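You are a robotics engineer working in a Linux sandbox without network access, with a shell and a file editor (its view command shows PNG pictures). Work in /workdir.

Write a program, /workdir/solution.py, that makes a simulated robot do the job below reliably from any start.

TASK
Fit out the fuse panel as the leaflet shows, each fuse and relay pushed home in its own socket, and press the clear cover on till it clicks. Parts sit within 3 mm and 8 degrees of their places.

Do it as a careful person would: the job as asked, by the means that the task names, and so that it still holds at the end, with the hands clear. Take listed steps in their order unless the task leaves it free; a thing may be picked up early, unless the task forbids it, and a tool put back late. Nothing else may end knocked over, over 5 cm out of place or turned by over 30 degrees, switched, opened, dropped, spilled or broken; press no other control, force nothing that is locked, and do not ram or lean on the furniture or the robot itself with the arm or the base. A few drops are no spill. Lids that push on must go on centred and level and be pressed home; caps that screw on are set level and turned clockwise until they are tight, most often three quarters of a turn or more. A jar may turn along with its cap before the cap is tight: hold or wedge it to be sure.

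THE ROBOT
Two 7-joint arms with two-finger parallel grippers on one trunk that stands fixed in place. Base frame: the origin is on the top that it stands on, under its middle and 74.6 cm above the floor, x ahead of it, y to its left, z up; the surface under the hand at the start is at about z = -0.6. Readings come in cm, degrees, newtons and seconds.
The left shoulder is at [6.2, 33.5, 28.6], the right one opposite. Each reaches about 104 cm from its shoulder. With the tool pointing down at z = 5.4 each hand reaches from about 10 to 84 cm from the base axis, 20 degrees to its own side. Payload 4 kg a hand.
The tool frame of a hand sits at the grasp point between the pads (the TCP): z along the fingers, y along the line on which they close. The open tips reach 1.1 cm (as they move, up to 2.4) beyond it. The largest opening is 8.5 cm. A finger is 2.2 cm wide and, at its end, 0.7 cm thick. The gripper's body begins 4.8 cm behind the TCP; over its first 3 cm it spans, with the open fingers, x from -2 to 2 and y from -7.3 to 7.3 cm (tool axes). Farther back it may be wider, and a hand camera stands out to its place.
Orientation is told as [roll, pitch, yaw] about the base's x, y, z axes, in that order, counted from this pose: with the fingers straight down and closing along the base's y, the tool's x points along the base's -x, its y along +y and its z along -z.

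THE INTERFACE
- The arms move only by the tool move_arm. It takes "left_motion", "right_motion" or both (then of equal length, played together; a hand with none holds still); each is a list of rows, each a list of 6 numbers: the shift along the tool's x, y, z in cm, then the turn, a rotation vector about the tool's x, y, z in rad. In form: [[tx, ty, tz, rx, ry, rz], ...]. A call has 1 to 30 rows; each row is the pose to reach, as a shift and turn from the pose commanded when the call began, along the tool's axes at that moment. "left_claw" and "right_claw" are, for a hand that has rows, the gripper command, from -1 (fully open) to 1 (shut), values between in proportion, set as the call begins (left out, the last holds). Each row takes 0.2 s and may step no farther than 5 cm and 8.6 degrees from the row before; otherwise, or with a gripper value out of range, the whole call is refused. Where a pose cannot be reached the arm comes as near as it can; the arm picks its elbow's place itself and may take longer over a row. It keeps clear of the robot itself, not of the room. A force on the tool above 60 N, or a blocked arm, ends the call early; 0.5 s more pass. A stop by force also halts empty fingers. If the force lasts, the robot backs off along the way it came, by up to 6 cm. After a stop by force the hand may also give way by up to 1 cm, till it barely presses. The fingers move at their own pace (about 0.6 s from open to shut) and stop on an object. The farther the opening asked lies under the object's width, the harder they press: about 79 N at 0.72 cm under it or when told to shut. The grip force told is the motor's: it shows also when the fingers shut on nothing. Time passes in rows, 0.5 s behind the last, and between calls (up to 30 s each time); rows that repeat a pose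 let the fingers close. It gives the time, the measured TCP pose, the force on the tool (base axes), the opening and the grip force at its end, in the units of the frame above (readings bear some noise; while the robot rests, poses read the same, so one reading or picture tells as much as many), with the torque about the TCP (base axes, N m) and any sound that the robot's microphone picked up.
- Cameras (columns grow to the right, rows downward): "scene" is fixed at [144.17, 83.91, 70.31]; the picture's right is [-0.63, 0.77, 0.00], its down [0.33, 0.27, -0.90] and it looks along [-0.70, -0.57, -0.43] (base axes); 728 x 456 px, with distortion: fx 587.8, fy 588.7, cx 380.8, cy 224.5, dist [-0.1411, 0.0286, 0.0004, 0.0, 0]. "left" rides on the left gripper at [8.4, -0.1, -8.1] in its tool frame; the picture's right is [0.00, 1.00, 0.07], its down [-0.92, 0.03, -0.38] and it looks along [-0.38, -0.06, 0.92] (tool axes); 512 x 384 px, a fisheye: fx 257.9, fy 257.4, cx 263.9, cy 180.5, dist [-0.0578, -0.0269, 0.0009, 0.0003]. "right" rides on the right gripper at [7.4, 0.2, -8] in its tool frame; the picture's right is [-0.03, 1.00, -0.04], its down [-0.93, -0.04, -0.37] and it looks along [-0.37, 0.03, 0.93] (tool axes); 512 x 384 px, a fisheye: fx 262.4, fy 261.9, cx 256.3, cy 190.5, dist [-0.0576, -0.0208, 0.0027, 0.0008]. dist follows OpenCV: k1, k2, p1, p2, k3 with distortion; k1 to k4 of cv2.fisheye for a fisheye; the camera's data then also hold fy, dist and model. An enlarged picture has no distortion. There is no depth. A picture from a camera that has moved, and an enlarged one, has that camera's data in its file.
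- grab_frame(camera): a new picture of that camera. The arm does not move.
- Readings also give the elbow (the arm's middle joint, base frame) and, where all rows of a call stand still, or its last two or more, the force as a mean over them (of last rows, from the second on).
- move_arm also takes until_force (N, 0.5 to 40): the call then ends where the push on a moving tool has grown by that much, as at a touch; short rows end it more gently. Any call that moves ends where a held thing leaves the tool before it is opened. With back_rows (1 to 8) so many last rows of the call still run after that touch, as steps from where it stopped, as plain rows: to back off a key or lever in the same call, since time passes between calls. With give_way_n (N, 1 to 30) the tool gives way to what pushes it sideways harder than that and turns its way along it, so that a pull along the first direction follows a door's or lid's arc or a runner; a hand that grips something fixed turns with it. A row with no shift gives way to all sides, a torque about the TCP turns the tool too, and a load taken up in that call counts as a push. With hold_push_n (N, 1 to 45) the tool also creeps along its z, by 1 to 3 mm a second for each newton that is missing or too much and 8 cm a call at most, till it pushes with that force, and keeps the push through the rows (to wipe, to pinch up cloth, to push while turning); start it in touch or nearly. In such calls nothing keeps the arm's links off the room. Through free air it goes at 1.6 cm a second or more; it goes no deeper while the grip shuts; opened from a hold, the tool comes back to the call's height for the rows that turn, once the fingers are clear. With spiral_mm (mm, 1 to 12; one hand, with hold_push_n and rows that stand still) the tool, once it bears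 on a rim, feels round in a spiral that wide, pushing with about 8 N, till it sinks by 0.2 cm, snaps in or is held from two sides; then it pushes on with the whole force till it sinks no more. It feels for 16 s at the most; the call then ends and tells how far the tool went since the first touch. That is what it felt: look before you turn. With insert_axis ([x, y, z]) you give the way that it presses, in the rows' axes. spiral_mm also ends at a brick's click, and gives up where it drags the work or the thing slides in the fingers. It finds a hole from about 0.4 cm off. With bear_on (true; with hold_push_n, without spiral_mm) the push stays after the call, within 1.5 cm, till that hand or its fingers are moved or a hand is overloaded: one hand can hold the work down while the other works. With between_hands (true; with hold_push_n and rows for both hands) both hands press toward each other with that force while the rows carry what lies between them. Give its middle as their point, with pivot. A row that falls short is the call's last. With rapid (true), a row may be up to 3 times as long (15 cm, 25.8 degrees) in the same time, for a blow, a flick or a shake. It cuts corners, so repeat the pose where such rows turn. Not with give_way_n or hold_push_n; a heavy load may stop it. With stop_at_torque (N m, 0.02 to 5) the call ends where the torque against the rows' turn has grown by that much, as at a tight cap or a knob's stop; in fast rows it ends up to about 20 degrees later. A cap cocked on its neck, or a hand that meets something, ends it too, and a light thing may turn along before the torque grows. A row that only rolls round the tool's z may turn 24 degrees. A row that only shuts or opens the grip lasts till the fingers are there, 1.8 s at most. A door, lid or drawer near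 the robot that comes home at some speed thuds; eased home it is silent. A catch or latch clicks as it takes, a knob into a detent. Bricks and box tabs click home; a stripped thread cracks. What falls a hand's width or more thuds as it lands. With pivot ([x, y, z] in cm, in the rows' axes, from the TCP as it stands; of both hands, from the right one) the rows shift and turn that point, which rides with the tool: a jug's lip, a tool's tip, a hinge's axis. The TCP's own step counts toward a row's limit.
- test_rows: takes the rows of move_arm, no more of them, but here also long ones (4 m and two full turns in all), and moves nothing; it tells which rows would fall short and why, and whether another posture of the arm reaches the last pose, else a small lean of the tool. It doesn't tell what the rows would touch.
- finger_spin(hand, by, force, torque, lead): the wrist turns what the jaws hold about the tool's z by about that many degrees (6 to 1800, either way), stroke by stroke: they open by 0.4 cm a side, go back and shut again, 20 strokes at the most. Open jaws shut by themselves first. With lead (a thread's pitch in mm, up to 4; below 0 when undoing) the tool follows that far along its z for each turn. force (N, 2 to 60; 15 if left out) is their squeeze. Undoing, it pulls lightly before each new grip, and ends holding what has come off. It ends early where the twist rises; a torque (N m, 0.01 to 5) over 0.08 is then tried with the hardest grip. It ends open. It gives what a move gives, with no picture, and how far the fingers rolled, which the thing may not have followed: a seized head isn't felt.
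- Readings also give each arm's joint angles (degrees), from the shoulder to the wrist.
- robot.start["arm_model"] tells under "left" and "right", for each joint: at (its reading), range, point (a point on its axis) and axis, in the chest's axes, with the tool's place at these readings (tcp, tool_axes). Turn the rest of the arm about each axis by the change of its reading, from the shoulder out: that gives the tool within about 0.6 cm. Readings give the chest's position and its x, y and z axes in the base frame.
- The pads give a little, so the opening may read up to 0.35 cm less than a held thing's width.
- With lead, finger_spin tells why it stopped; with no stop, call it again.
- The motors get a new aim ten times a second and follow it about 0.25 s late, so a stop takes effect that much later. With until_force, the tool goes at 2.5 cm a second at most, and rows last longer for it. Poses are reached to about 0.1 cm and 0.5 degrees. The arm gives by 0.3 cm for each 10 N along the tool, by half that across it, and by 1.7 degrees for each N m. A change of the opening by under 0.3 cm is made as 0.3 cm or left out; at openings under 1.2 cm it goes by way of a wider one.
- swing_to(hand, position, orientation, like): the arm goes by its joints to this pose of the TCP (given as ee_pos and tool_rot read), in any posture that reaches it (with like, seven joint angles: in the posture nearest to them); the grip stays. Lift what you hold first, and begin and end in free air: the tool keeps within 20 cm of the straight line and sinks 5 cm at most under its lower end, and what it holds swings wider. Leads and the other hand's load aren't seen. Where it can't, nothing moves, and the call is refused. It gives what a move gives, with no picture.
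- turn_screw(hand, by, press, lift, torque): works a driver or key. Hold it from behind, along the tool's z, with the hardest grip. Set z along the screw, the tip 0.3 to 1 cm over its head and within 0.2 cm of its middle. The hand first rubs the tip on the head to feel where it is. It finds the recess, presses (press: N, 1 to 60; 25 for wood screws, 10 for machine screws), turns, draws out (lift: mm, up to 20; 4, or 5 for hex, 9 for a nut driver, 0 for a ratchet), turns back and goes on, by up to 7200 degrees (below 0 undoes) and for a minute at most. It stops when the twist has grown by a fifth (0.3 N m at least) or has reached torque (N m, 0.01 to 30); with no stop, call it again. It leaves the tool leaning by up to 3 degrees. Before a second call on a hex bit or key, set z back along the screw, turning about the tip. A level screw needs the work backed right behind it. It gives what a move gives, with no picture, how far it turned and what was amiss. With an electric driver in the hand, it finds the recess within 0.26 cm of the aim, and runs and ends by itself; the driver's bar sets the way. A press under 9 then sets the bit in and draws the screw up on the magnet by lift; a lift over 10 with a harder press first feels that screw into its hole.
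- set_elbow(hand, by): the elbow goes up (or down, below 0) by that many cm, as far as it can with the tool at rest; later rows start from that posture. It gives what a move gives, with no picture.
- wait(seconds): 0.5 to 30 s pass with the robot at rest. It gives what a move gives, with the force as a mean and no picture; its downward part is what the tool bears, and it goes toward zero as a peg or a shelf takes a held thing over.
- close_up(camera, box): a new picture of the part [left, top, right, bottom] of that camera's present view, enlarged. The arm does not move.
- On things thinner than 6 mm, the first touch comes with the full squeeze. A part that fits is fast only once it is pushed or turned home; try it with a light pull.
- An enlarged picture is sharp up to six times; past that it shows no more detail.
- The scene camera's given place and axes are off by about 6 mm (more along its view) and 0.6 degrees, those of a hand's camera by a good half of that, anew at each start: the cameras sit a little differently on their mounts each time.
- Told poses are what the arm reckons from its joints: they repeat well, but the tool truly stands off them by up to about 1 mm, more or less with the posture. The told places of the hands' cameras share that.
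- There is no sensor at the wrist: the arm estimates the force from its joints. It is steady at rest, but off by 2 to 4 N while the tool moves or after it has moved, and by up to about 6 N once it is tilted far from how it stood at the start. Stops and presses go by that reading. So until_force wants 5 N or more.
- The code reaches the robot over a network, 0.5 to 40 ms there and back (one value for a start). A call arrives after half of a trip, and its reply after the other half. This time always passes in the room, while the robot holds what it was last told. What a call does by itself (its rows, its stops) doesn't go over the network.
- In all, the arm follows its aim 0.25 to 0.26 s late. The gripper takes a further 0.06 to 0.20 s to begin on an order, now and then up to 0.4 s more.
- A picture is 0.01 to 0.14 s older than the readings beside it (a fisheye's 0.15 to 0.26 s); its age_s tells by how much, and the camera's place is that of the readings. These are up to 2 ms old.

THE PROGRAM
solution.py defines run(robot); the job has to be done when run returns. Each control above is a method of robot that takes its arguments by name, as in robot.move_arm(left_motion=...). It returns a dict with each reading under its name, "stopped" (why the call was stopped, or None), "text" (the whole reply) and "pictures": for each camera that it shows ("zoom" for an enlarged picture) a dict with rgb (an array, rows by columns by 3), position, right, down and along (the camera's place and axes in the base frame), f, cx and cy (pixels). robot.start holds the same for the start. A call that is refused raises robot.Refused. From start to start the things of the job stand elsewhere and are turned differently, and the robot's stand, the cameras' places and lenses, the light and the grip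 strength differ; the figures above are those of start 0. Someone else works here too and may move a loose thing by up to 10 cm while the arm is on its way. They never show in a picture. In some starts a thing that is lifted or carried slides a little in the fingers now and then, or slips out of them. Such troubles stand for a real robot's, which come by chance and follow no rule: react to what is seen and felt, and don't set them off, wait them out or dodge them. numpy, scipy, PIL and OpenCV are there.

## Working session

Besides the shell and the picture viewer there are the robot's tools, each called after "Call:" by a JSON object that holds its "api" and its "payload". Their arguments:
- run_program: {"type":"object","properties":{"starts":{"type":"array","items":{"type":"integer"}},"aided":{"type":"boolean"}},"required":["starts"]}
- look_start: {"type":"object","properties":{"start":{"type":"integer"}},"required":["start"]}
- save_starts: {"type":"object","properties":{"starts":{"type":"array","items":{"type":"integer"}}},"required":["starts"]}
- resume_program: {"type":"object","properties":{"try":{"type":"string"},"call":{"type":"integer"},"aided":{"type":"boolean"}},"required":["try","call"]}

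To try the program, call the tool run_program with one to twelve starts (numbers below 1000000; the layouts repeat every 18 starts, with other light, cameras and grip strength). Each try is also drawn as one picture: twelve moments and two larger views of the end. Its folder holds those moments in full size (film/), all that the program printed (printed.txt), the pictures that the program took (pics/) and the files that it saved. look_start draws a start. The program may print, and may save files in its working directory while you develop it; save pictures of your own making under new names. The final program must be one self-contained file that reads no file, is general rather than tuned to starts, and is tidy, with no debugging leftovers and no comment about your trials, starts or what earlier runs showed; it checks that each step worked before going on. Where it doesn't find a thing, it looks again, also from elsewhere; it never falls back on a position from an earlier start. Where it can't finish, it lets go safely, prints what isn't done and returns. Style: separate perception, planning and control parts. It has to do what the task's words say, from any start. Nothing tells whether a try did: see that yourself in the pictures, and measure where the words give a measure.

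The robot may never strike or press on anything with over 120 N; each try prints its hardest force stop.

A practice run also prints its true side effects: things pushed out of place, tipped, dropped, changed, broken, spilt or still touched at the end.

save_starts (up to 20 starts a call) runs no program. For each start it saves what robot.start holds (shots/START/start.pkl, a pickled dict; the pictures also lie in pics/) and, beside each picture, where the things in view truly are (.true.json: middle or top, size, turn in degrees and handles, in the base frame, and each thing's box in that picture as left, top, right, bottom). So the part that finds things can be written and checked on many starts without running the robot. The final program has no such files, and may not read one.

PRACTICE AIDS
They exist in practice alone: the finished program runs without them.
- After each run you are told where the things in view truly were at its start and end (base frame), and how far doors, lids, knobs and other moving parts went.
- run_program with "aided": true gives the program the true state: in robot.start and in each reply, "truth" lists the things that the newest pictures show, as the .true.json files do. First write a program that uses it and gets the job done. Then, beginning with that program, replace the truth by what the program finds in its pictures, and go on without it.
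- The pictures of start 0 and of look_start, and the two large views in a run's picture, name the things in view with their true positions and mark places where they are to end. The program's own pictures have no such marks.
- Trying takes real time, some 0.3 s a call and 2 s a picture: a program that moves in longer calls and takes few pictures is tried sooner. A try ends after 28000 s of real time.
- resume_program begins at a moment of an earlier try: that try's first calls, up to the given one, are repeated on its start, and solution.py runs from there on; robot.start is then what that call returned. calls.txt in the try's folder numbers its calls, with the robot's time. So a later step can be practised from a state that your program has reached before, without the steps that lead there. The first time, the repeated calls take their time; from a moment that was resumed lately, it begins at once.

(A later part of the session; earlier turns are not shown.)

```bash
cd /workdir && md5sum solution.py dev/final_v2.py && wc -l solution.py src/*.py && cat src/41_workplace.py
```

```text
b8151797f59f49bbe6739e462cb6fa96  solution.py
b8151797f59f49bbe6739e462cb6fa96  dev/final_v2.py
  2346 solution.py
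   114 src/00_head.py
    69 src/10_view.py
   187 src/11_panel.py
    67 src/12_colour.py
   356 src/13_shape.py
   173 src/14_find.py
    88 src/15_bench.py
   241 src/30_kin.py
    46 src/31_views.py
   248 src/32_grasp.py
   147 src/40_arm.py
   252 src/41_workplace.py
   304 src/42_skills.py
    28 src/50_job.py
  4666 total
# ======================================================================================
# Control: moving about the workplace and looking at it
# ======================================================================================

class Workplace:
    """What is known of the bench, and the moves by which the robot gets to know it. One arm works at a time."""

    def __init__(self, robot):
        self.start_views = [View(picture) for picture in robot.start["pictures"].values()]
        self.arms = [Arm(robot, side) for side in ("left", "right")]
        self.arm = None
        self.stand = robot_stand([arm.kinematics.shoulder for arm in self.arms])
        self.fixtures = [Box.between(np.eye(4), (-60, -150, -20), (160, 150, 25))]      # until the bench is surveyed
        self.floor, self.racks = [], []
        self.panel, self.labels, self.relay_words = None, [], {}
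        self.sightings, self.felt_heights = {}, []
        self.casts_deg = range(-15, 16, 5)
        self.loose, self.placed, self.missed = [], {}, set()

    def thing_boxes(self, without=None):
        return [box for thing in (*self.loose, *self.placed.values()) if thing is not without for box in thing.boxes(thing.frame)]

    def solids(self, without=None):
        """What is known exactly enough to tell what it hides: the panel with all that stands in it."""
        return self.panel.boxes() + [box for thing in self.placed.values() if thing is not without for box in thing.boxes(thing.frame)]

    def clutter(self, without=None, margin=0.0):
        return self.stand + [box.grown(margin) for box in self.fixtures] + self.thing_boxes(without)

    def obstacles(self, arm, without=None, margin=0.0):
        """What an arm has to keep clear of once it is the working one."""
        resting = [other for other in self.arms if other is not arm and other is not self.arm]
        return self.clutter(without, margin) + self.floor + [box for other in resting for box in other.bulk()]

    def go_to_any(self, arm, tools, costs):
        """Goes to the cheapest of the poses that can be reached, if any."""
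        boxes = self.obstacles(arm)
        free = gaps(boxes, carried(tools, arm.hand_balls)).min(1) > 2.0
        tools, costs = tools[free], costs[free]
        for _, k, joints in itertools.islice(best_postures(arm.kinematics, tools[:, None], costs, arm.joints, boxes), 4):
            try:
                arm.travel(tools[k], joints[0], boxes)
                return True
            except Trouble as trouble:
                print(f"Trying another way: {trouble}")
        return False

    def park(self, arm):
        spots = np.array([(22, 60, 42), (35, 55, 45)]) * [1, np.sign(arm.kinematics.shoulder[1]), 1]
        tools = pose(turn(Z, np.arange(0, 360, 30)) @ TOOL_DOWN, spots[:, None]).reshape(-1, 4, 4)
        self.go_to_any(arm, tools, np.repeat([0.0, 10.0], 12))

    def use(self, arm):
        """Makes an arm the working one; its camera is calibrated the first time."""
        if arm is not self.arm:
            self.park(next(other for other in self.arms if other is not arm))
            self.arm = arm
        if arm.camera.palette is None:
            self._sight_panel()
            self._calibrate()

    def look_from(self, side, target, distances, spare=4.0):
        """Brings the camera before a target, as nearly from the given side as it can."""
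        arm = self.arm
        tools, costs = view_poses(arm.camera_place, target, unit(side), distances)
        eyes = transform(tools, [arm.camera_place])[:, 0]
        clear = in_sight(eyes, target, self.stand, spare)
        if self.floor:
            clear &= in_sight(eyes, target + Z, self.fixtures, 0.0)
        arrived = self.go_to_any(arm, tools[clear], costs[clear])
        arm.wait()
        return arrived

    def press_on(self, top, thing, is_enough):
        """Presses with the shut fingertips where the top of a thing belongs; tells how far above that they end."""
        arm = self.arm
        plan = plan_press(arm, top, self.obstacles(arm, thing))
        if not plan:
            raise Trouble("the place to press on is out of reach")
        pressed, joints = plan
        arm.travel(shifted(pressed, LIFT * Z), joints, self.obstacles(arm))
        arm.move(shifted(pressed, 2.2 * Z), 0.0, rest=3)
        arm.move(shifted(pressed, 0.75 * Z), speed=4)
        height = arm.press(pressed, is_enough)
        arm.rise()
        return height

    # ---- the panel

    def find_panel(self):
        score, self.panel = max((search_panel(view) for view in self.start_views), key=lambda found: found[0])
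        for arm, spot in itertools.product(self.arms, ((50, 20, 0), (30, 0, 0), (60, 45, 0))):
            if score < 0.6:
                self.arm = arm
                if self.look_from(Z, np.multiply(spot, [1, np.sign(arm.kinematics.shoulder[1]), 1]), (60, 52)):
                    score, self.panel = search_panel(arm.whole_view())
                self.park(arm)
        if score < 0.6:
            raise Trouble("the fuse panel is nowhere to be seen")
        # The first arm is the one that stands nearer, and rather before the leaflet than behind it.
        self.arms.sort(key=lambda arm: norm(arm.kinematics.shoulder - self.panel.centre) + 0.3 * arm.kinematics.shoulder @ self.panel.frame[:3, 1])
        self.arm = None
        self.use(self.arms[0])

    def _sight_panel(self):
        outward = unit((self.panel.centre - self.arm.kinematics.shoulder) * [1, 1, 0])
        sightings = self.sightings.setdefault(self.arm.camera, [])
        for azimuth_deg in (180, 90, 0, -90, -135, 135, 45, -45):
            if len(sightings) < 4 and self.look_from(Z + 0.7 * turn(Z, azimuth_deg) @ outward, self.panel.centre, (38, 44, 50, 56), 8):
                self._add_sighting()
        if len(sightings) < 3:
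            raise Trouble("the panel's pads could not be made out")

    def _add_sighting(self):
        sighting = sight_panel(self.arm.close_up(self.panel.centre, 12.5), self.panel)
        if sighting:
            self.sightings[self.arm.camera].append(sighting)

    def _feel_panel(self):
        """The pictures leave the panel's height a little in doubt; a light touch settles it."""
        above = shifted(self.panel.frame, 0.5 * Z)
        try:
            height = self.press_on(above, None, lambda height, push: height < -1.0 or push > 0.8 * TOUCH)
        except Trouble as trouble:
            print(f"Going by the pictures alone: {trouble}")
            return
        self.arm.set_opening(FULL_OPENING)
        if -1.0 <= height <= 0:
            self.felt_heights.append(above[2, 3] + height)
            self._calibrate()

    def _calibrate(self):
        self.panel, mounts = calibrate(self.sightings, self.felt_heights, self.panel)
        for camera, mount in mounts.items():
            camera.mount = mount
            camera.palette = Palette([view for view, _, _ in self.sightings[camera]], self.panel)

    def read_panel(self):
        if not self.look_from(Z, self.panel.centre, (36, 42, 50), 8):
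            raise Trouble("the panel's labels could not be looked at")
        views = [self.arm.close_up(spot, 6.0) for spot in self.panel.place(grid((-4.5, 4.5), (-4.5, 0.0), [0]))]
        self.labels = read_labels(views, self.panel) + ["cover"]
        self.relay_words = {kind: relay_word(views, self.panel, index) for index, kind in enumerate(self.labels) if kind in PALE_RELAYS}

    # ---- the loose things

    def survey(self, viewpoints):
        """Wide views of the bench round the panel, each from where most that is new can be seen."""
        arm, views = self.arm, []
        cells = self.panel.place(grid(range(-48, 49, 4), range(-32, 37, 4), [-PANEL_HEIGHT]))
        tools, times_seen = survey_poses(arm.camera_place, self.panel), np.zeros(len(cells))
        for _ in range(viewpoints):
            gain = covered(tools, arm.camera_place, cells) @ 0.45 ** times_seen
            if self.go_to_any(arm, tools, 25 * (1 - gain / gain.max())):
                arm.wait()
                views += arm.wide_views()
                eye = views[-1].position
                times_seen += covered(arm.tool, arm.camera_place, cells) & in_sight(eye, cells, self.stand + arm.bulk()[:2])
                tools = tools[norm(transform(tools, [arm.camera_place])[:, 0] - eye) > 10]
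                if not self.floor and covered(arm.tool, arm.camera_place, self.panel.centre[None])[0]:
                    self._add_sighting()
        return views

    def take_stock(self):
        """Finds the panel, what its labels ask for, the parts, the cover and all that is in the way."""
        self.find_panel()
        views = self.survey(7)
        self._calibrate()
        self.read_panel()
        self._map_fixtures(views, [])
        self._feel_panel()
        panel = self.panel
        candidates = find_things(views, self.labels, panel, self.solids() + self.stand[:1])
        self.loose = choose_parts(candidates, self.labels, self.casts_deg)
        self._map_fixtures(views, [thing for thing in self.loose if thing.quality > 0.57 or thing.kind == "cover"])
        self._confirm(candidates + find_standing(views, self.labels, panel, self.racks), self.labels, [])
        if not any(thing.kind == "cover" for thing in self.loose):
            self.search("cover", None)
        self._map_fixtures(views, self.loose)
        self.casts_deg = [np.median([0] + [(thing.hue - HUES_DEG[thing.kind] + 180) % 360 - 180 for thing in self.loose if thing.is_fuse])]

    def _map_fixtures(self, views, things):
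        solids = self.stand + self.panel.boxes() + [box for thing in things for box in thing.boxes(thing.frame)]
        self.floor = [Box.between(np.eye(4), (-200, -200, -20), (200, 200, self.panel.bench + 0.05))]
        self.racks = find_racks(views, self.panel, solids)
        self.fixtures = self.panel.boxes() + self.racks + [Relief(views, self.panel, solids + self.racks)]

    def lies_squarely(self, thing):
        return any(abs(thing.centre[2] - self.panel.bench - rest[2, 3]) < 0.05 and abs(thing.frame[2, :3] @ rest[2, :3]) > 0.9995
                   for rest in thing.rests)

    def _is_plain(self, thing):
        """Whether the wide views leave no doubt about what a thing is and how it lies."""
        alone = min(box.distance(thing.centre) for box in self.clutter(thing)) > 3.0
        return thing.quality > 0.6 and alone and self.lies_squarely(thing) and thing.kind not in PALE_RELAYS

    def _confirm(self, candidates, kinds, others):
        """Chooses among the candidates, looking closely at each chosen one that is in doubt."""
        inspected = []
        while True:
            chosen = choose_parts(candidates, kinds, self.casts_deg)
            self.loose = chosen + others
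            doubtful = [thing for thing in chosen if thing not in inspected and not self._is_plain(thing)]
            if not doubtful:
                return chosen
            inspected.append(min(doubtful, key=lambda thing: norm(thing.centre - self.arm.tool[:3, 3])))
            self.inspect(inspected[-1])

    def inspect(self, thing, reach=1.3):
        """Looks at a thing from several sides, the first of them its top's, and finds its pose anew."""
        is_cover, views, fit = thing.kind == "cover", [], (0.0, thing.frame)
        first = unit(thing.frame[:3, 2] * [1, 1, 0] + 0.01 * (thing.centre - self.panel.centre) * [1, 1, 0])
        for azimuth_deg in (0, 100, -100):
            if self.look_from(Z + 0.8 * turn(Z, azimuth_deg) @ first, thing.centre, (34, 42, 50) if is_cover else (24, 32, 42, 52), 1.5):
                views.append(self.arm.close_up(thing.centre, thing.radius + reach))
                fit = fit_lying(views, thing, thing.centre, self.panel.bench, self.solids(), reach)
                if len(views) == 2 and fit[0] > (0.5 if is_cover else 0.66):
                    break
        if views and not is_cover:
            odd_fits = (fit_lying(views, thing, thing.centre, self.panel.bench, self.solids(), reach, oddly=True),
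                        fit_anyhow(views, thing, thing.centre, self.solids() + [box.grown(-0.2) for box in self.floor]))
            fit = lying_or_leaning(fit, max(odd_fits, key=lambda odd_fit: odd_fit[0]), 0.06)
        thing.quality, thing.frame = fit
        if views and thing.is_fuse:
            thing.hue = measure_hue(views, thing)
        if views and thing.kind in PALE_RELAYS and len(self.relay_words) == 2:
            thing.horn_evidence = horn_evidence(views, thing, self.relay_words)
        return views

    def search(self, kind, spot):
        """Looks for a missing thing, first round the spot where it last was, then all over the bench.

        After one search in vain, a fainter likeness will do.
        """
        least = LEAST_QUALITY if kind in self.missed else 0.46
        views, others, known = [], list(self.loose), [*self.loose, *self.placed.values()]
        for sides in ((X, -X), (Y, -Y), ()) if spot is not None else ((),):
            for side in sides:
                if self.look_from(Z + 0.35 * self.panel.frame[:3, :3] @ side, np.r_[spot[:2], self.panel.bench], (42, 50)):
                    views += self.arm.wide_views()
            if not sides:
                views = self.survey(9)
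            region = Box(pose(position=spot), (0, 0, 60), 24) if sides else None
            candidates = [thing for on_panel in (False, True) for thing in
                          find_things(views, [kind], self.panel, self.panel.boxes() + self.stand[:1] + self.thing_boxes(), on_panel, region)]
            candidates += [] if sides else find_standing(views, [kind], self.panel, self.racks)
            candidates = [thing for thing in candidates if all(norm(thing.centre - other.centre) > 1.9 for other in known)]
            if any(thing.quality > least and has_own_hue(thing, self.casts_deg) for thing in self._confirm(candidates, [kind], others)):
                return
            self.loose = list(others)
        self.missed.add(kind)
        raise Trouble("it is nowhere to be seen")
```

```bash
cd /workdir && cat src/42_skills.py
```

```text
# ======================================================================================
# Control: taking, laying down, inserting and pushing home
# ======================================================================================

ENTRY_DEPTH = 0.6                       # this deep in its socket, a thing stands by itself
SQUEEZE, FIRM_SQUEEZE = 0.3, 0.75       # the jaws are asked to close this much under a thing's width
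ENTRY_PUSH, FIRM_PUSH = 19, 46
PROBES = ((0, 0), (0.15, 0), (-0.15, 0), (0, 0.17), (0, -0.17), (0.3, 0), (-0.3, 0), (0.15, 0.17), (-0.15, -0.17),
          (0.15, -0.17), (-0.15, 0.17), (0.45, 0), (-0.45, 0), (0.6, 0), (-0.6, 0))


class Fitter:
    def __init__(self, place):
        self.place = place
        self.held, self.grip, self.width = None, None, None
        self.last_seen = {}
        self.socket, self.tried_grips, self.tried_spots = None, [], []

    @property
    def arm(self):
        return self.place.arm

    def _views_of(self, thing):
        return self.arm.wide_views() if thing.kind == "cover" else [self.arm.close_up(thing.centre, thing.radius + 0.8)]

    def _lose(self, thing):
        place = self.place
        self.last_seen[thing.kind] = thing.centre
        place.loose = [other for other in place.loose if other is not thing]
        place.placed = {index: other for index, other in place.placed.items() if other is not thing}

    # ---- choosing what to do

    def _seats(self, thing):
        return both_ways_round(thing.seat(self.socket, min(ENTRY_DEPTH, 0.5 * thing.stroke)))

    def _spots(self, thing, carrier, fitter):
        return free_spots(thing, carrier, fitter, self.place.panel, self.place.clutter(thing), self.tried_spots)

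    def _handy_poses(self, thing, carrier):
        """Where an arm may lay a thing for the first arm that could insert it."""
        for fitter in self.place.arms:
            boxes = self.place.obstacles(fitter, thing, 0.08)
            holds = inserting_grips(fitter, thing, self._seats(thing), boxes)
            if holds:
                break
        return handy_poses(holds, self._spots(thing, carrier, fitter), fitter, boxes)

    def plan(self, thing):
        """A transfer straight into the socket or, failing that, to a handier place; or None."""
        handy = functools.cache(functools.partial(self._handy_poses, thing))
        square, askew = ((0.25, 0), (0.08, 0)), ((0.15, 15), (0.15, -15), (0.15, 28), (0.15, -28))
        for manners, arm in itertools.product((square, askew), self.place.arms):
            for margin, skew_deg in manners:
                boxes = self.place.obstacles(arm, thing, margin)
                for inserting in (False,) if skew_deg else (True, False):
                    targets = self._seats(thing) if inserting else handy(arm)
                    plan = plan_transfer(arm, thing, targets, boxes, inserting, self.tried_grips, skew_deg)
                    if plan:
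                        return plan
        return None

    # ---- taking and holding

    def _look_again(self, thing):
        """Checks from close by that the thing is still where the plan has it, and sharpens its pose."""
        place, before = self.place, thing.frame
        views, solids = self._views_of(thing), place.solids(thing)
        if not place.lies_squarely(thing):
            quality, frame = best_fit(views, thing, [before], (0.15, 0.15, 0.01, 0.3, 0.3, 1), solids)
        elif thing.kind == "cover":
            quality, frame = best_fit(views, thing, [before], (0.1, 0.1, 0.004, 0.1, 0.1, 1), solids)
        else:
            quality, frame = fit_lying(views, thing, thing.centre, place.panel.bench, solids)
        if quality < min(0.45, 0.65 * thing.quality):
            thing.quality = 0.0
            raise Trouble("it does not look as expected")
        thing.frame = min(both_ways_round(frame), key=lambda way: difference(way, before)[1])
        distance, degrees = difference(thing.frame, before)
        if distance > 0.5 or degrees > 7:
            raise Trouble("it lies a little differently")

    def take(self, plan):
        place, arm, thing = self.place, plan.arm, plan.thing
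        high, hover, _, _ = pick_path(thing.frame @ plan.skew @ plan.grip)
        place.use(arm)
        arm.travel(high, plan.joints, place.obstacles(arm))
        arm.move(hover, plan.opening, rest=3)
        self._look_again(thing)
        _, _, tool, lifted = pick_path(thing.frame @ plan.skew @ plan.grip)
        self.tried_grips.append(tool)
        arm.move(backed_off(tool, 3.5))
        arm.move(tool, until_force=TOUCH)
        if difference(arm.tool, tool)[0] < 0.3:
            arm.set_opening(plan.width - SQUEEZE)
        self.width, self.grip = plan.width, plan.grip
        if plan.width + 0.2 <= arm.opening < plan.span:
            self.width, self.grip = arm.opening, plan.skew @ plan.grip
        if not self._feels(self.width):
            arm.set_opening(plan.opening)
            arm.move(backed_off(arm.aim, 3.5), speed=8)
            thing.quality = 0.0
            raise Trouble("the fingers did not close on it")
        place.loose.remove(thing)
        self.held = thing
        self.grip = self.grip @ pose(position=(inverse(tool) @ arm.tool)[:3, 3] * [1, 0, 1])
        arm.load_balls = as_balls(transform(inverse(self.grip), np.vstack([box.surface(3.0) for box in thing.boxes(np.eye(4))])), 0.5)
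        arm.move(lifted, speed=10, rest=2)
        self._check_grip()

    def _feels(self, width):
        """Whether the fingers press on something of this width."""
        return self.arm.squeezing and -0.4 < self.arm.opening - width < 0.2

    def _check_hold(self):
        if not self._feels(self.width):
            raise Trouble("it has slipped out of the fingers")
        self.held.frame = self.arm.tool @ inverse(self.grip)

    def _check_grip(self):
        """Sees how the thing sits in the fingers; tells by how much it has shifted."""
        self._check_hold()
        thing, before = self.held, self.held.frame
        share, frame = fit_in_hand(self._views_of(thing), thing, self.arm.tool, self.grip)
        if share < 0.3:
            raise Trouble("it cannot be made out in the fingers")
        thing.frame, self.grip = frame, inverse(frame) @ self.arm.tool
        return norm(transform(frame, thing.skin()) - transform(before, thing.skin())).max()

    def _carry(self, targets):
        """Brings the held thing over one of the target poses, and returns that."""
        arm, boxes = self.arm, self.place.obstacles(self.arm)
        for target, joints in itertools.islice(plan_placings(arm, self.grip, self.width, targets, boxes), 3):
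            try:
                arm.travel(place_path(target @ self.grip)[0], joints, boxes)
                return target
            except Trouble as trouble:
                self.held.frame = arm.tool @ inverse(self.grip)
                self._check_hold()
                print(f"Trying another way: {trouble}")
                arm.rise()
        raise Trouble("it cannot be brought there as it is held")

    def _let_go(self, gap):
        self.held, self.arm.load_balls = None, HAND_BALLS[:0]
        self.arm.set_opening(self.width + gap)
        self.arm.rise()

    def lay_down(self, targets):
        arm, thing = self.arm, self.held
        target = self._carry(targets)
        arm.move(shifted(target, 2.5 * Z) @ self.grip)
        self._check_hold()
        arm.move(shifted(target, 0.03 * Z) @ self.grip, until_force=TOUCH)
        self._check_hold()
        thing.frame = target
        self.place.loose.insert(0, thing)
        self.tried_spots.append(thing.centre)
        self._let_go(1.3)

    def drag(self, thing):
        """Shifts a thing that cannot be gripped where it lies into the open, with the fingertips."""
        place, thing.quality = self.place, 0.0
        for arm in place.arms if thing.centre[2] < place.panel.centre[2] else ():
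            plan = plan_drag(arm, thing, place.panel, place.obstacles(arm, thing), place.clutter(thing), self.tried_grips)
            if plan:
                (above, start, end, _), joints, bearing = plan
                shift = (end - start)[:3, 3]
                self.tried_grips.append(start)
                place.use(arm)
                arm.travel(above, joints, place.obstacles(arm))
                arm.move(shifted(start, 3 * Z), 0.0, rest=3)
                arm.move(start, until_force=TOUCH)
                arm.move(shifted(arm.aim, -0.8 * bearing * Z), speed=3)
                arm.move(shifted(arm.aim, shift), until_force=2 * TOUCH)
                arm.take_up_aim()
                thing.frame = shifted(thing.frame, shift)
                arm.rise()
                return
        raise Trouble("the fingers cannot get at it")

    # ---- fitting

    def _push_in(self, socket, trial_push):
        """Pushes the held thing down, and harder once it begins to sink; tells whether it has entered the socket."""
        arm, thing = self.arm, self.held
        arm.move(thing.seat(socket, -0.45) @ self.grip, until_force=TOUCH)
        self._check_hold()
        if thing.tip_in(socket)[2] > 1.0:
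            raise Trouble("something is in its way")
        arm.set_opening(self.width - FIRM_SQUEEZE)
        arm.press(thing.seat(socket, ENTRY_DEPTH) @ self.grip,
                  lambda height, push: height < 0 or push > (ENTRY_PUSH if height < ENTRY_DEPTH - 0.16 else trial_push))
        self._check_hold()
        if arm.snapped or thing.tip_in(socket)[2] < -0.4:
            return True
        arm.move(thing.seat(socket, -0.45) @ self.grip, speed=4)
        return False

    def insert(self, index, targets):
        """Stands the held thing in its socket, feeling round for the mouth if need be, and lets go of it."""
        place, arm, thing = self.place, self.arm, self.held
        target = self._carry(targets)
        socket = pose(target[:3, :3], self.socket[:3, 3])
        arm.snapped = False
        for trial_push, count in ((10, 7), (14, 15), (ENTRY_PUSH, 5)):
            arm.move(thing.seat(socket, -3.6) @ self.grip, rest=2)
            if self._check_grip() > 0.3:
                if not is_clear(place_path(shifted(target, 0.4 * Z) @ self.grip), [self.width], place.obstacles(arm)):
                    raise Trouble("it has slid in the fingers")
                arm.move(thing.seat(socket, -3.6) @ self.grip)
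            if any(self._push_in(socket @ pose(position=(x, y, 0)), trial_push) for x, y in PROBES[:count]):
                thing.frame = target
                place.placed[index] = thing
                self._let_go(RELEASE_GAP)
                return
        raise Trouble("it did not find its socket")

    def push_home(self, index):
        """Presses on the top of a thing that stands in its socket, harder and harder till it snaps in."""
        place, arm = self.place, self.arm
        thing = place.placed[index]
        home = thing.seat(self.socket, thing.stroke)
        height = place.press_on(shifted(home, thing.half[2] * Z), thing,
                                lambda height, push: height < -0.45 or push > (12 if arm.snapped and height < 0.2 else FIRM_PUSH))
        if height < -0.45:
            self._lose(thing)
            raise Trouble("it does not stand in its socket")
        thing.frame = home
        if height > 0.3 or not arm.snapped:
            thing.frame = shifted(home, max(height, 0) * Z)
            place.loose.insert(0, place.placed.pop(index))
            thing.quality = 0.2 if thing.kind == "cover" else 0.0       # on the dark panel the cover hardly shows
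            raise Trouble("it did not snap in")

    def recover(self):
        """Leaves the hand empty and in free air."""
        place, arm, thing = self.place, self.arm, self.held
        if gaps(place.obstacles(arm), carried(arm.tool, arm.hand_balls)).min() < 2.0:
            arm.rise()
        if thing is None:
            return
        arm.wait()
        for poses in (lambda: self._handy_poses(thing, arm), lambda: poses_as_held(thing, self._spots(thing, arm, arm))):
            if arm.squeezing:
                try:
                    self.width = arm.opening
                    self.lay_down(poses())
                    thing.quality = 0.0
                    return
                except Trouble as trouble:
                    print(f"Not laid down: {trouble}")
        self._lose(thing)
        if arm.squeezing:
            arm.move(shifted(arm.aim, -30 * Z), until_force=TOUCH)
        self._let_go(1.3)

    def _locate(self, kind):
        """A loose thing of a kind whose pose is known; one that is in doubt or has gone astray comes first."""
        place = self.place
        thing = next((thing for thing in place.loose if thing.kind == kind), None)
        if thing and thing.quality == 0.0:
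            spot = thing.frame
            place.inspect(thing, 3.0)
            if thing.quality < 0.45:
                thing.frame = spot
                self._lose(thing)
        if not thing or kind in self.last_seen:
            place.search(kind, self.last_seen.pop(kind, None))
        return next(thing for thing in place.loose if thing.kind == kind)

    def advance(self, index):
        """Takes the next step for a socket; tells whether its thing is home."""
        place = self.place
        if index in place.placed:
            self.push_home(index)
            return True
        thing = self._locate(place.labels[index])
        plan = self.plan(thing)
        if not plan:
            self.drag(thing)
            return False
        self.take(plan)
        if plan.inserting:
            self.insert(index, plan.targets)
        else:
            self.lay_down(plan.targets)
        return False

    def fit(self, index):
        """Works at a socket until its thing is home, or the same trouble keeps coming up."""
        self.socket, self.tried_grips, self.tried_spots = self.place.panel.socket(index), [], []
        troubles = collections.Counter()
        for _ in range(24):
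            try:
                if self.advance(index):
                    return True
            except Trouble as trouble:
                print(f"{self.place.labels[index]}: {trouble}")
                self.recover()
                troubles[str(trouble)] += 1
                if troubles[str(trouble)] == 6:
                    break
        return False
```

```bash
cd /workdir && cat src/50_job.py; cat dev/build.sh; cat dev/ed.py
```

```text
# ======================================================================================
# The job
# ======================================================================================

LEAFLET_ORDER = (*RELAYS, *FUSES, "cover")


def run(robot):
    place = Workplace(robot)
    fitter = Fitter(place)
    try:
        place.take_stock()
    except Trouble as trouble:
        print(f"Nothing is fitted: {trouble}.")
        return
    to_do = sorted(range(len(place.labels)), key=lambda index: LEAFLET_ORDER.index(place.labels[index]))
    try:
        for index in 2 * to_do:             # what is left over gets a second turn
            is_due = to_do == [index] if place.labels[index] == "cover" else index in to_do
            if is_due and fitter.fit(index):
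                to_do.remove(index)
    except Trouble as trouble:
        print(f"Stopping: {trouble}.")
    place.park(place.arm)
    if to_do:
        print("Not fitted:", ", ".join(place.labels[index] for index in to_do))
    else:
        print("All relays and fuses are home, and the cover is on.")
#!/bin/bash
# build.sh [dev files...]
cd /workdir
python - "$@" <<'P'
import glob,sys
parts=[open(f).read().strip('\n') for f in sorted(glob.glob('src/*.py'))+['dev/'+f for f in sys.argv[1:]]]
open('solution.py','w').write('\n\n\n'.join(parts)+'\n')
P
python -c "import ast;ast.parse(open('solution.py').read())" && wc -l solution.py
def sub(p,*pairs):
    p='/workdir/'+p; s=open(p).read()
    for a,b in pairs:
        assert s.count(a)==1,(p,a,s.count(a))
        s=s.replace(a,b)
    open(p,'w').write(s)
def between(p,a,b,new):
    p='/workdir/'+p; s=open(p).read(); i=s.index(a); j=s.index(b,i) if b else len(s)
    open(p,'w').write(s[:i]+new+s[j:])
```

```bash
cd /workdir && cat src/14_find.py; cat src/00_head.py
```

```text
# ======================================================================================
# Perception: finding the loose parts and telling them apart
# ======================================================================================

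Face = collections.namedtuple("Face", "view spot kind hue")
LEAST_QUALITY = 0.38
PRINT_CELL = 0.025


def apparent_size(view, mask, spot):
    """Area, width and length of a patch of the picture that lies at a spot, square to the line of sight."""
    across = np.linalg.svd((spot - view.position)[:, None])[0][:, 1:]
    to_cm = np.linalg.inv(view.project(spot + across.T) - view.project(spot))
    points = np.float32(np.argwhere(mask)[:, ::-1] @ to_cm)
    return len(points) * abs(np.linalg.det(to_cm)), *sorted(cv2.minAreaRect(points)[1])


def faces_in(view, level):
    """Patches of one colour that have the size of a part or of the cover's handle."""
    rgb = cv2.GaussianBlur(view.rgb, (0, 0), 0.9)
    channels, colours = edge_channels(rgb), Colours(view, rgb)
    even = sum(cv2.Scharr(channels, -1, *way) ** 2 for way in ((1, 0), (0, 1))).sum(-1) < 1.3 ** 2
    sorts = (("20 A", even * colours.vivid, 1.0, (1.5, 4.2)), ("20 A", colours.vivid, 2.3, (2.0, 4.2)),
             ("horn", even * colours.pale, 2.0, (1.5, 5.2)),
             ("fan", even * colours.dark, 2.0, (1.5, 4.6)), ("fan", even * (colours.grey - colours.pale), 2.0, (1.9, 4.0)),
             ("cover", colours.dark, 4.7, (4.5, 7.5)), ("cover", even * (1 - colours.vivid - colours.pale), 5.0, (3.9, 7.0)))
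    fuse_faces = np.zeros_like(even)
    for kind, mask, height, lengths in sorts:
        _, labels, stats, middles = cv2.connectedComponentsWithStats(np.uint8(mask > 0.5), connectivity=4)
        for k in np.flatnonzero(stats[1:, 4] > 20) + 1:
            if stats[k, 4] < 6000 and view.shows(np.cumsum(stats[k, :4].reshape(2, 2), 0), 3).all():
                spot, inside = view.on_level(middles[k], level + height), labels == k
                area, short, long = apparent_size(view, inside, spot)
                fits = 0.7 < area < 14 and short > 0.45 and lengths[0] < long < lengths[1] and (kind != "cover" or long > 1.8 * short)
                if fits and not (kind in FUSES and fuse_faces[inside].any()):
                    fuse_faces |= inside & (kind in FUSES)
                    yield Face(view, spot, kind, colours.mean_hue(inside))


def seed_groups(views, level):
    """The faces of all views, grouped by place and colour; the best attested group comes first."""
    faces = [face for view in views for face in faces_in(view, level)]
    alike = np.array([[a.kind == b.kind and norm(a.spot - b.spot) < 1.9 and (a.kind not in FUSES or hue_gap(a.hue, b.hue) < 14)
                       for a in faces] for b in faces])
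    while alike.any():
        members = np.flatnonzero(alike[alike.sum(1).argmax()])
        alike[members] = alike[:, members] = False
        yield [faces[k] for k in members]


def measure_hue(views, part):
    """A fuse's hue, where possible from the faces that the light does not wash out."""
    hues, weights = [], []
    for view in views:
        rgb, beyond = silhouette(view, part, part.frame)
        colours = Colours(view, rgb[beyond < -1])
        hues.append((colours.hue - part.hue + 180) % 360 - 180)
        weights.append((colours.vivid > 0.9) * np.where(colours.washed_out, 0.01, 1) * (np.abs(hues[-1]) < 55))
    hues, weights = np.concatenate(hues), np.concatenate(weights)
    order = hues.argsort()
    return part.hue + hues[order][np.searchsorted(weights[order].cumsum(), weights.sum() / 2)] * (weights.sum() > 0)


def is_pale(views, part):
    """Goes by the face that looks upward most: the sides of a pale relay may lie in deep shade."""
    normals = np.vstack([np.eye(3), -np.eye(3)])
    normal = normals[(normals @ part.frame[2, :3]).argmax()]
    middle = transform(part.frame, [normal * part.half])[0]
    return np.median([Colours(view, Patch(view, middle, 5, 0.1).rgb).light for view in views]) > -0.18


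def may_be(thing, kind):
    """Whether a face or a thing has about the colour of a kind."""
    if thing.kind in FUSES and kind in FUSES:
        return hue_gap(thing.hue, HUES_DEG[kind]) < 40
    return thing.kind == kind or {thing.kind, kind} == set(PALE_RELAYS)


def has_own_hue(thing, casts_deg):
    """Whether a fuse's hue is nearer to that of its rating than to any other."""
    hue = thing.hue - np.mean(casts_deg)
    return not thing.is_fuse or min(FUSES, key=lambda kind: hue_gap(hue, HUES_DEG[kind]) - 3 * (kind == thing.kind)) == thing.kind


def find_things(views, kinds, panel, solids, on_panel=False, region=None):
    """All that lies on the bench, or on the panel, beside the known solids and looks like one of the kinds."""
    level, found = panel.centre[2] if on_panel else panel.bench, []
    for group in seed_groups(views, level):
        face, spot = group[0], np.mean([face.spot for face in group], 0)
        showing = list(dict.fromkeys(face.view for face in group))
        beside_panel = panel.boxes()[0].distance(np.r_[spot[:2], panel.bench + 1])
        in_region = beside_panel < 1.0 if on_panel else beside_panel > (-0.7 if face.kind in FUSES else 0.3)
        in_region &= not region or region.distance(spot) < 0
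        explained = any(norm(spot - thing.centre) < 2.3 and thing.quality > 0.5 and may_be(face, thing.kind) for thing in found)
        explained |= any(solid.distance(spot) < -1.5 for solid in solids)
        attested = len(showing) >= 0.3 * sum(view.shows(view.project(spot), 25) for view in views)
        kind = next((kind for kind in kinds if may_be(face, kind)), None)
        if explained or not (in_region and attested and kind):
            continue
        thing = Cover(panel.scale) if kind == "cover" else Part(kind, panel.scale, face.hue)
        fit = fit_lying(showing[:3], thing, spot, level, solids)
        if fit[0] < 0.57 and kind != "cover" and len(showing) > 1:
            leaning_fit = fit_anyhow(showing[:3], thing, spot + 0.4 * Z, solids)
            fit = lying_or_leaning(fit, leaning_fit, 0.04)
        thing.quality, thing.frame = fit
        if thing.quality > LEAST_QUALITY and (kind not in RELAYS or is_pale(showing, thing) == (kind in PALE_RELAYS)):
            thing.hue = measure_hue(showing, thing)
            found.append(thing)
    return found


def find_standing(views, kinds, panel, racks):
    """The fuses that still stand in the racks' slots, where their colour may hardly differ from the wood."""
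    found = []
    for rack, kind in itertools.product(racks, sorted(set(kinds) & set(FUSES))):
        fuse = Part(kind, panel.scale, HUES_DEG[kind])
        axes = rack.frame[:3, :3] @ turn(Z, [0, 90])
        centres = transform(rack.frame, grid(*[spread(-h, h, 0.13) for h in rack.half[:2]], [rack.half[2] + fuse.half[2]]))
        shown = np.array([view.shows(view.project(centres), 15) for view in views])
        if shown.any():
            scores = sum(match_scores(view, fuse, axes, centres) * mask for view, mask in zip(views, shown) if mask.any())
            way, index = np.unravel_index((scores / (shown.sum(0) + 0.5)).argmax(), scores.shape)
            showing = list(itertools.compress(views, shown[:, index])) or views
            fuse.quality, fuse.frame = best_fit(showing, fuse, [pose(axes[way], centres[index])], (0.3, 0.3, 0.1, 2, 2, 3))
            fuse.hue = measure_hue(showing, fuse)
            found.append(fuse)
    return [fuse for fuse in found if fuse.quality > 0.48 and may_be(fuse, fuse.kind)]


def choose_parts(candidates, kinds, casts_deg):
    """Picks the best candidate for each of the kinds, as far as there is one, and names it so.

    All hues may be off by one of the given casts.
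    """
    distinct = []
    for thing in sorted(candidates, key=lambda thing: -thing.quality):
        if thing.quality > LEAST_QUALITY and all(norm(thing.centre - other.centre) > 1.9 for other in distinct):
            distinct.append(thing)

    def fitness(thing, kind, cast_deg):
        if thing.is_fuse and kind in FUSES:
            return max(1 - (hue_gap(thing.hue, HUES_DEG[kind] + cast_deg) / 40) ** 2, 0)
        if {thing.kind, kind} <= set(PALE_RELAYS):
            return min(1 + 2 * thing.horn_evidence * (1 if kind == "horn" else -1), 1.2)
        return thing.kind == kind

    choices = []
    for cast_deg in casts_deg:
        merits = np.reshape([thing.quality * fitness(thing, kind, cast_deg) for thing in distinct for kind in kinds], (-1, len(kinds)))
        rows, columns = linear_sum_assignment(-merits)
        choices.append((merits[rows, columns].sum(), [(r, c) for r, c in zip(rows, columns) if merits[r, c] > 0.3]))
    pairs = max(choices)[1]
    for row, column in pairs:
        distinct[row].kind = kinds[column]
    return [distinct[row] for row, _ in pairs]


def relay_word(views, panel, index):
    """The word on a socket's label, at the size at which it is printed on the relay."""
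    xs, ys = np.arange(-0.9, 0.91, PRINT_CELL) / 0.71, np.arange(0.25, -0.26, -PRINT_CELL) / 0.71
    view = label_views(views, panel, index)[0]
    return view.sample(view.grey(), panel.place(sheet(pose(position=SOCKETS[index] - 2.02 * Y), xs, ys)))[0]


def horn_evidence(views, relay, words):
    """Above zero if a pale relay is the horn's: by the word on its top or, failing that, faintly by its whiteness."""
    steps = np.arange(-1.6, 1.61, PRINT_CELL) * relay.half[0] / 1.2
    tops = [view.sample(view.grey(), sheet(relay.frame @ pose(turn(Z, degrees)), steps, -steps, relay.half[2]))[0]
            for view in views for degrees in range(0, 360, 90)]
    pump, horn = (max(-cv2.matchTemplate(top, words[kind], cv2.TM_CCOEFF_NORMED).min() for top in tops) for kind in PALE_RELAYS)
    if max(pump, horn) > 0.68:
        return horn - pump
    return 0.1 * (np.mean([np.percentile(Colours(view, Patch(view, relay.centre, 12, 0.1).rgb).light, 90) for view in views]) - 0.38)
"""Fit out the fuse panel: the relays, the fuses by rising rating, then the clear cover.

Lengths are in cm, forces in N, angles in radians unless a name says degrees.
A pose is a 4 x 4 matrix in the robot's base frame.
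"""
import collections
import functools
import itertools

import cv2
import numpy as np
from scipy import ndimage
from scipy.optimize import least_squares, linear_sum_assignment
from scipy.sparse import csr_matrix
from scipy.sparse.csgraph import dijkstra
from scipy.spatial.transform import Rotation

X, Y, Z = np.eye(3)
TOOL_DOWN = np.diag([-1.0, 1.0, -1.0])


class Trouble(Exception):
    """A step did not work out; the message says what was seen or felt."""


# ======================================================================================
# Geometry
# ======================================================================================

def pose(axes=np.eye(3), position=(0.0, 0.0, 0.0)):
    axes, position = np.asarray(axes, float), np.asarray(position, float)
    out = np.zeros(np.broadcast_shapes(axes.shape[:-2], position.shape[:-1]) + (4, 4))
    out[..., :3, :3], out[..., :3, 3], out[..., 3, 3] = axes, position, 1.0
    return out


def inverse(frame):
    return np.linalg.inv(frame)


def shifted(frame, shift):
    """The pose moved by a shift given in base axes."""
    return pose(frame[..., :3, :3], frame[..., :3, 3] + shift)


def transform(frame, points):
    """Points (m, 3) of one or many frames, in the base frame: (..., m, 3)."""
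    return np.asarray(points, float) @ np.swapaxes(frame[..., :3, :3], -1, -2) + frame[..., None, :3, 3]


def rotation(vectors):
    vectors = np.array(vectors, float)
    return Rotation.from_rotvec(vectors.reshape(-1, 3)).as_matrix().reshape(vectors.shape[:-1] + (3, 3))


def turn(axis, degrees):
    return rotation(np.multiply.outer(np.radians(degrees), axis))


def rotation_vector(axes):
    return Rotation.from_matrix(axes).as_rotvec()


def difference(a, b):
    """Distance and angle in degrees between two poses."""
    angle = np.linalg.norm(rotation_vector(a[:3, :3].T @ b[:3, :3]))
    return np.linalg.norm(a[:3, 3] - b[:3, 3]), np.degrees(angle)


def norm(vectors):
    return np.linalg.norm(vectors, axis=-1)


def unit(vectors):
    return vectors / np.maximum(norm(vectors), 1e-9)[..., None]


def grid(*values):
    """All combinations of the values, one to a row."""
    return np.stack(np.meshgrid(*values, indexing="ij"), -1).reshape(-1, len(values)).astype(float)


def sheet(frame, xs, ys, z=0.0):
    """Points of a plane of the frame, laid out as a picture: rows by ys, columns by xs."""
    return transform(frame, grid(ys, xs, [z])[:, [1, 0, 2]]).reshape(len(ys), len(xs), 3)


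class Box:
    """A box about a frame's origin, grown all round by a radius."""

    def __init__(self, frame, half, radius=0.0):
        self.frame, self.half, self.radius = frame, np.asarray(half, float), radius

    @classmethod
    def between(cls, frame, low, high, radius=0.0):
        low, high = np.asarray(low, float), np.asarray(high, float)
        return cls(frame @ pose(position=(low + high) / 2), np.abs(high - low) / 2, radius)

    @classmethod
    def rod(cls, a, b, radius):
        a, b = np.asarray(a, float), np.asarray(b, float)
        axes = np.linalg.svd((b - a)[:, None])[0]
        return cls(pose(axes, (a + b) / 2), [norm(b - a) / 2, 0, 0], radius)

    def distance(self, points):
        over = np.abs((points - self.frame[:3, 3]) @ self.frame[:3, :3]) - self.half
        return norm(np.maximum(over, 0)) + np.minimum(over.max(-1), 0) - self.radius

    def grown(self, margin):
        return Box(self.frame, self.half, self.radius + margin)

    def surface(self, spacing):
        points = grid(*[np.linspace(-h, h, int(np.ceil(2 * h / spacing)) + 1) for h in self.half])
        return transform(self.frame, points[(np.abs(points) > self.half - 1e-6).any(1)])
```

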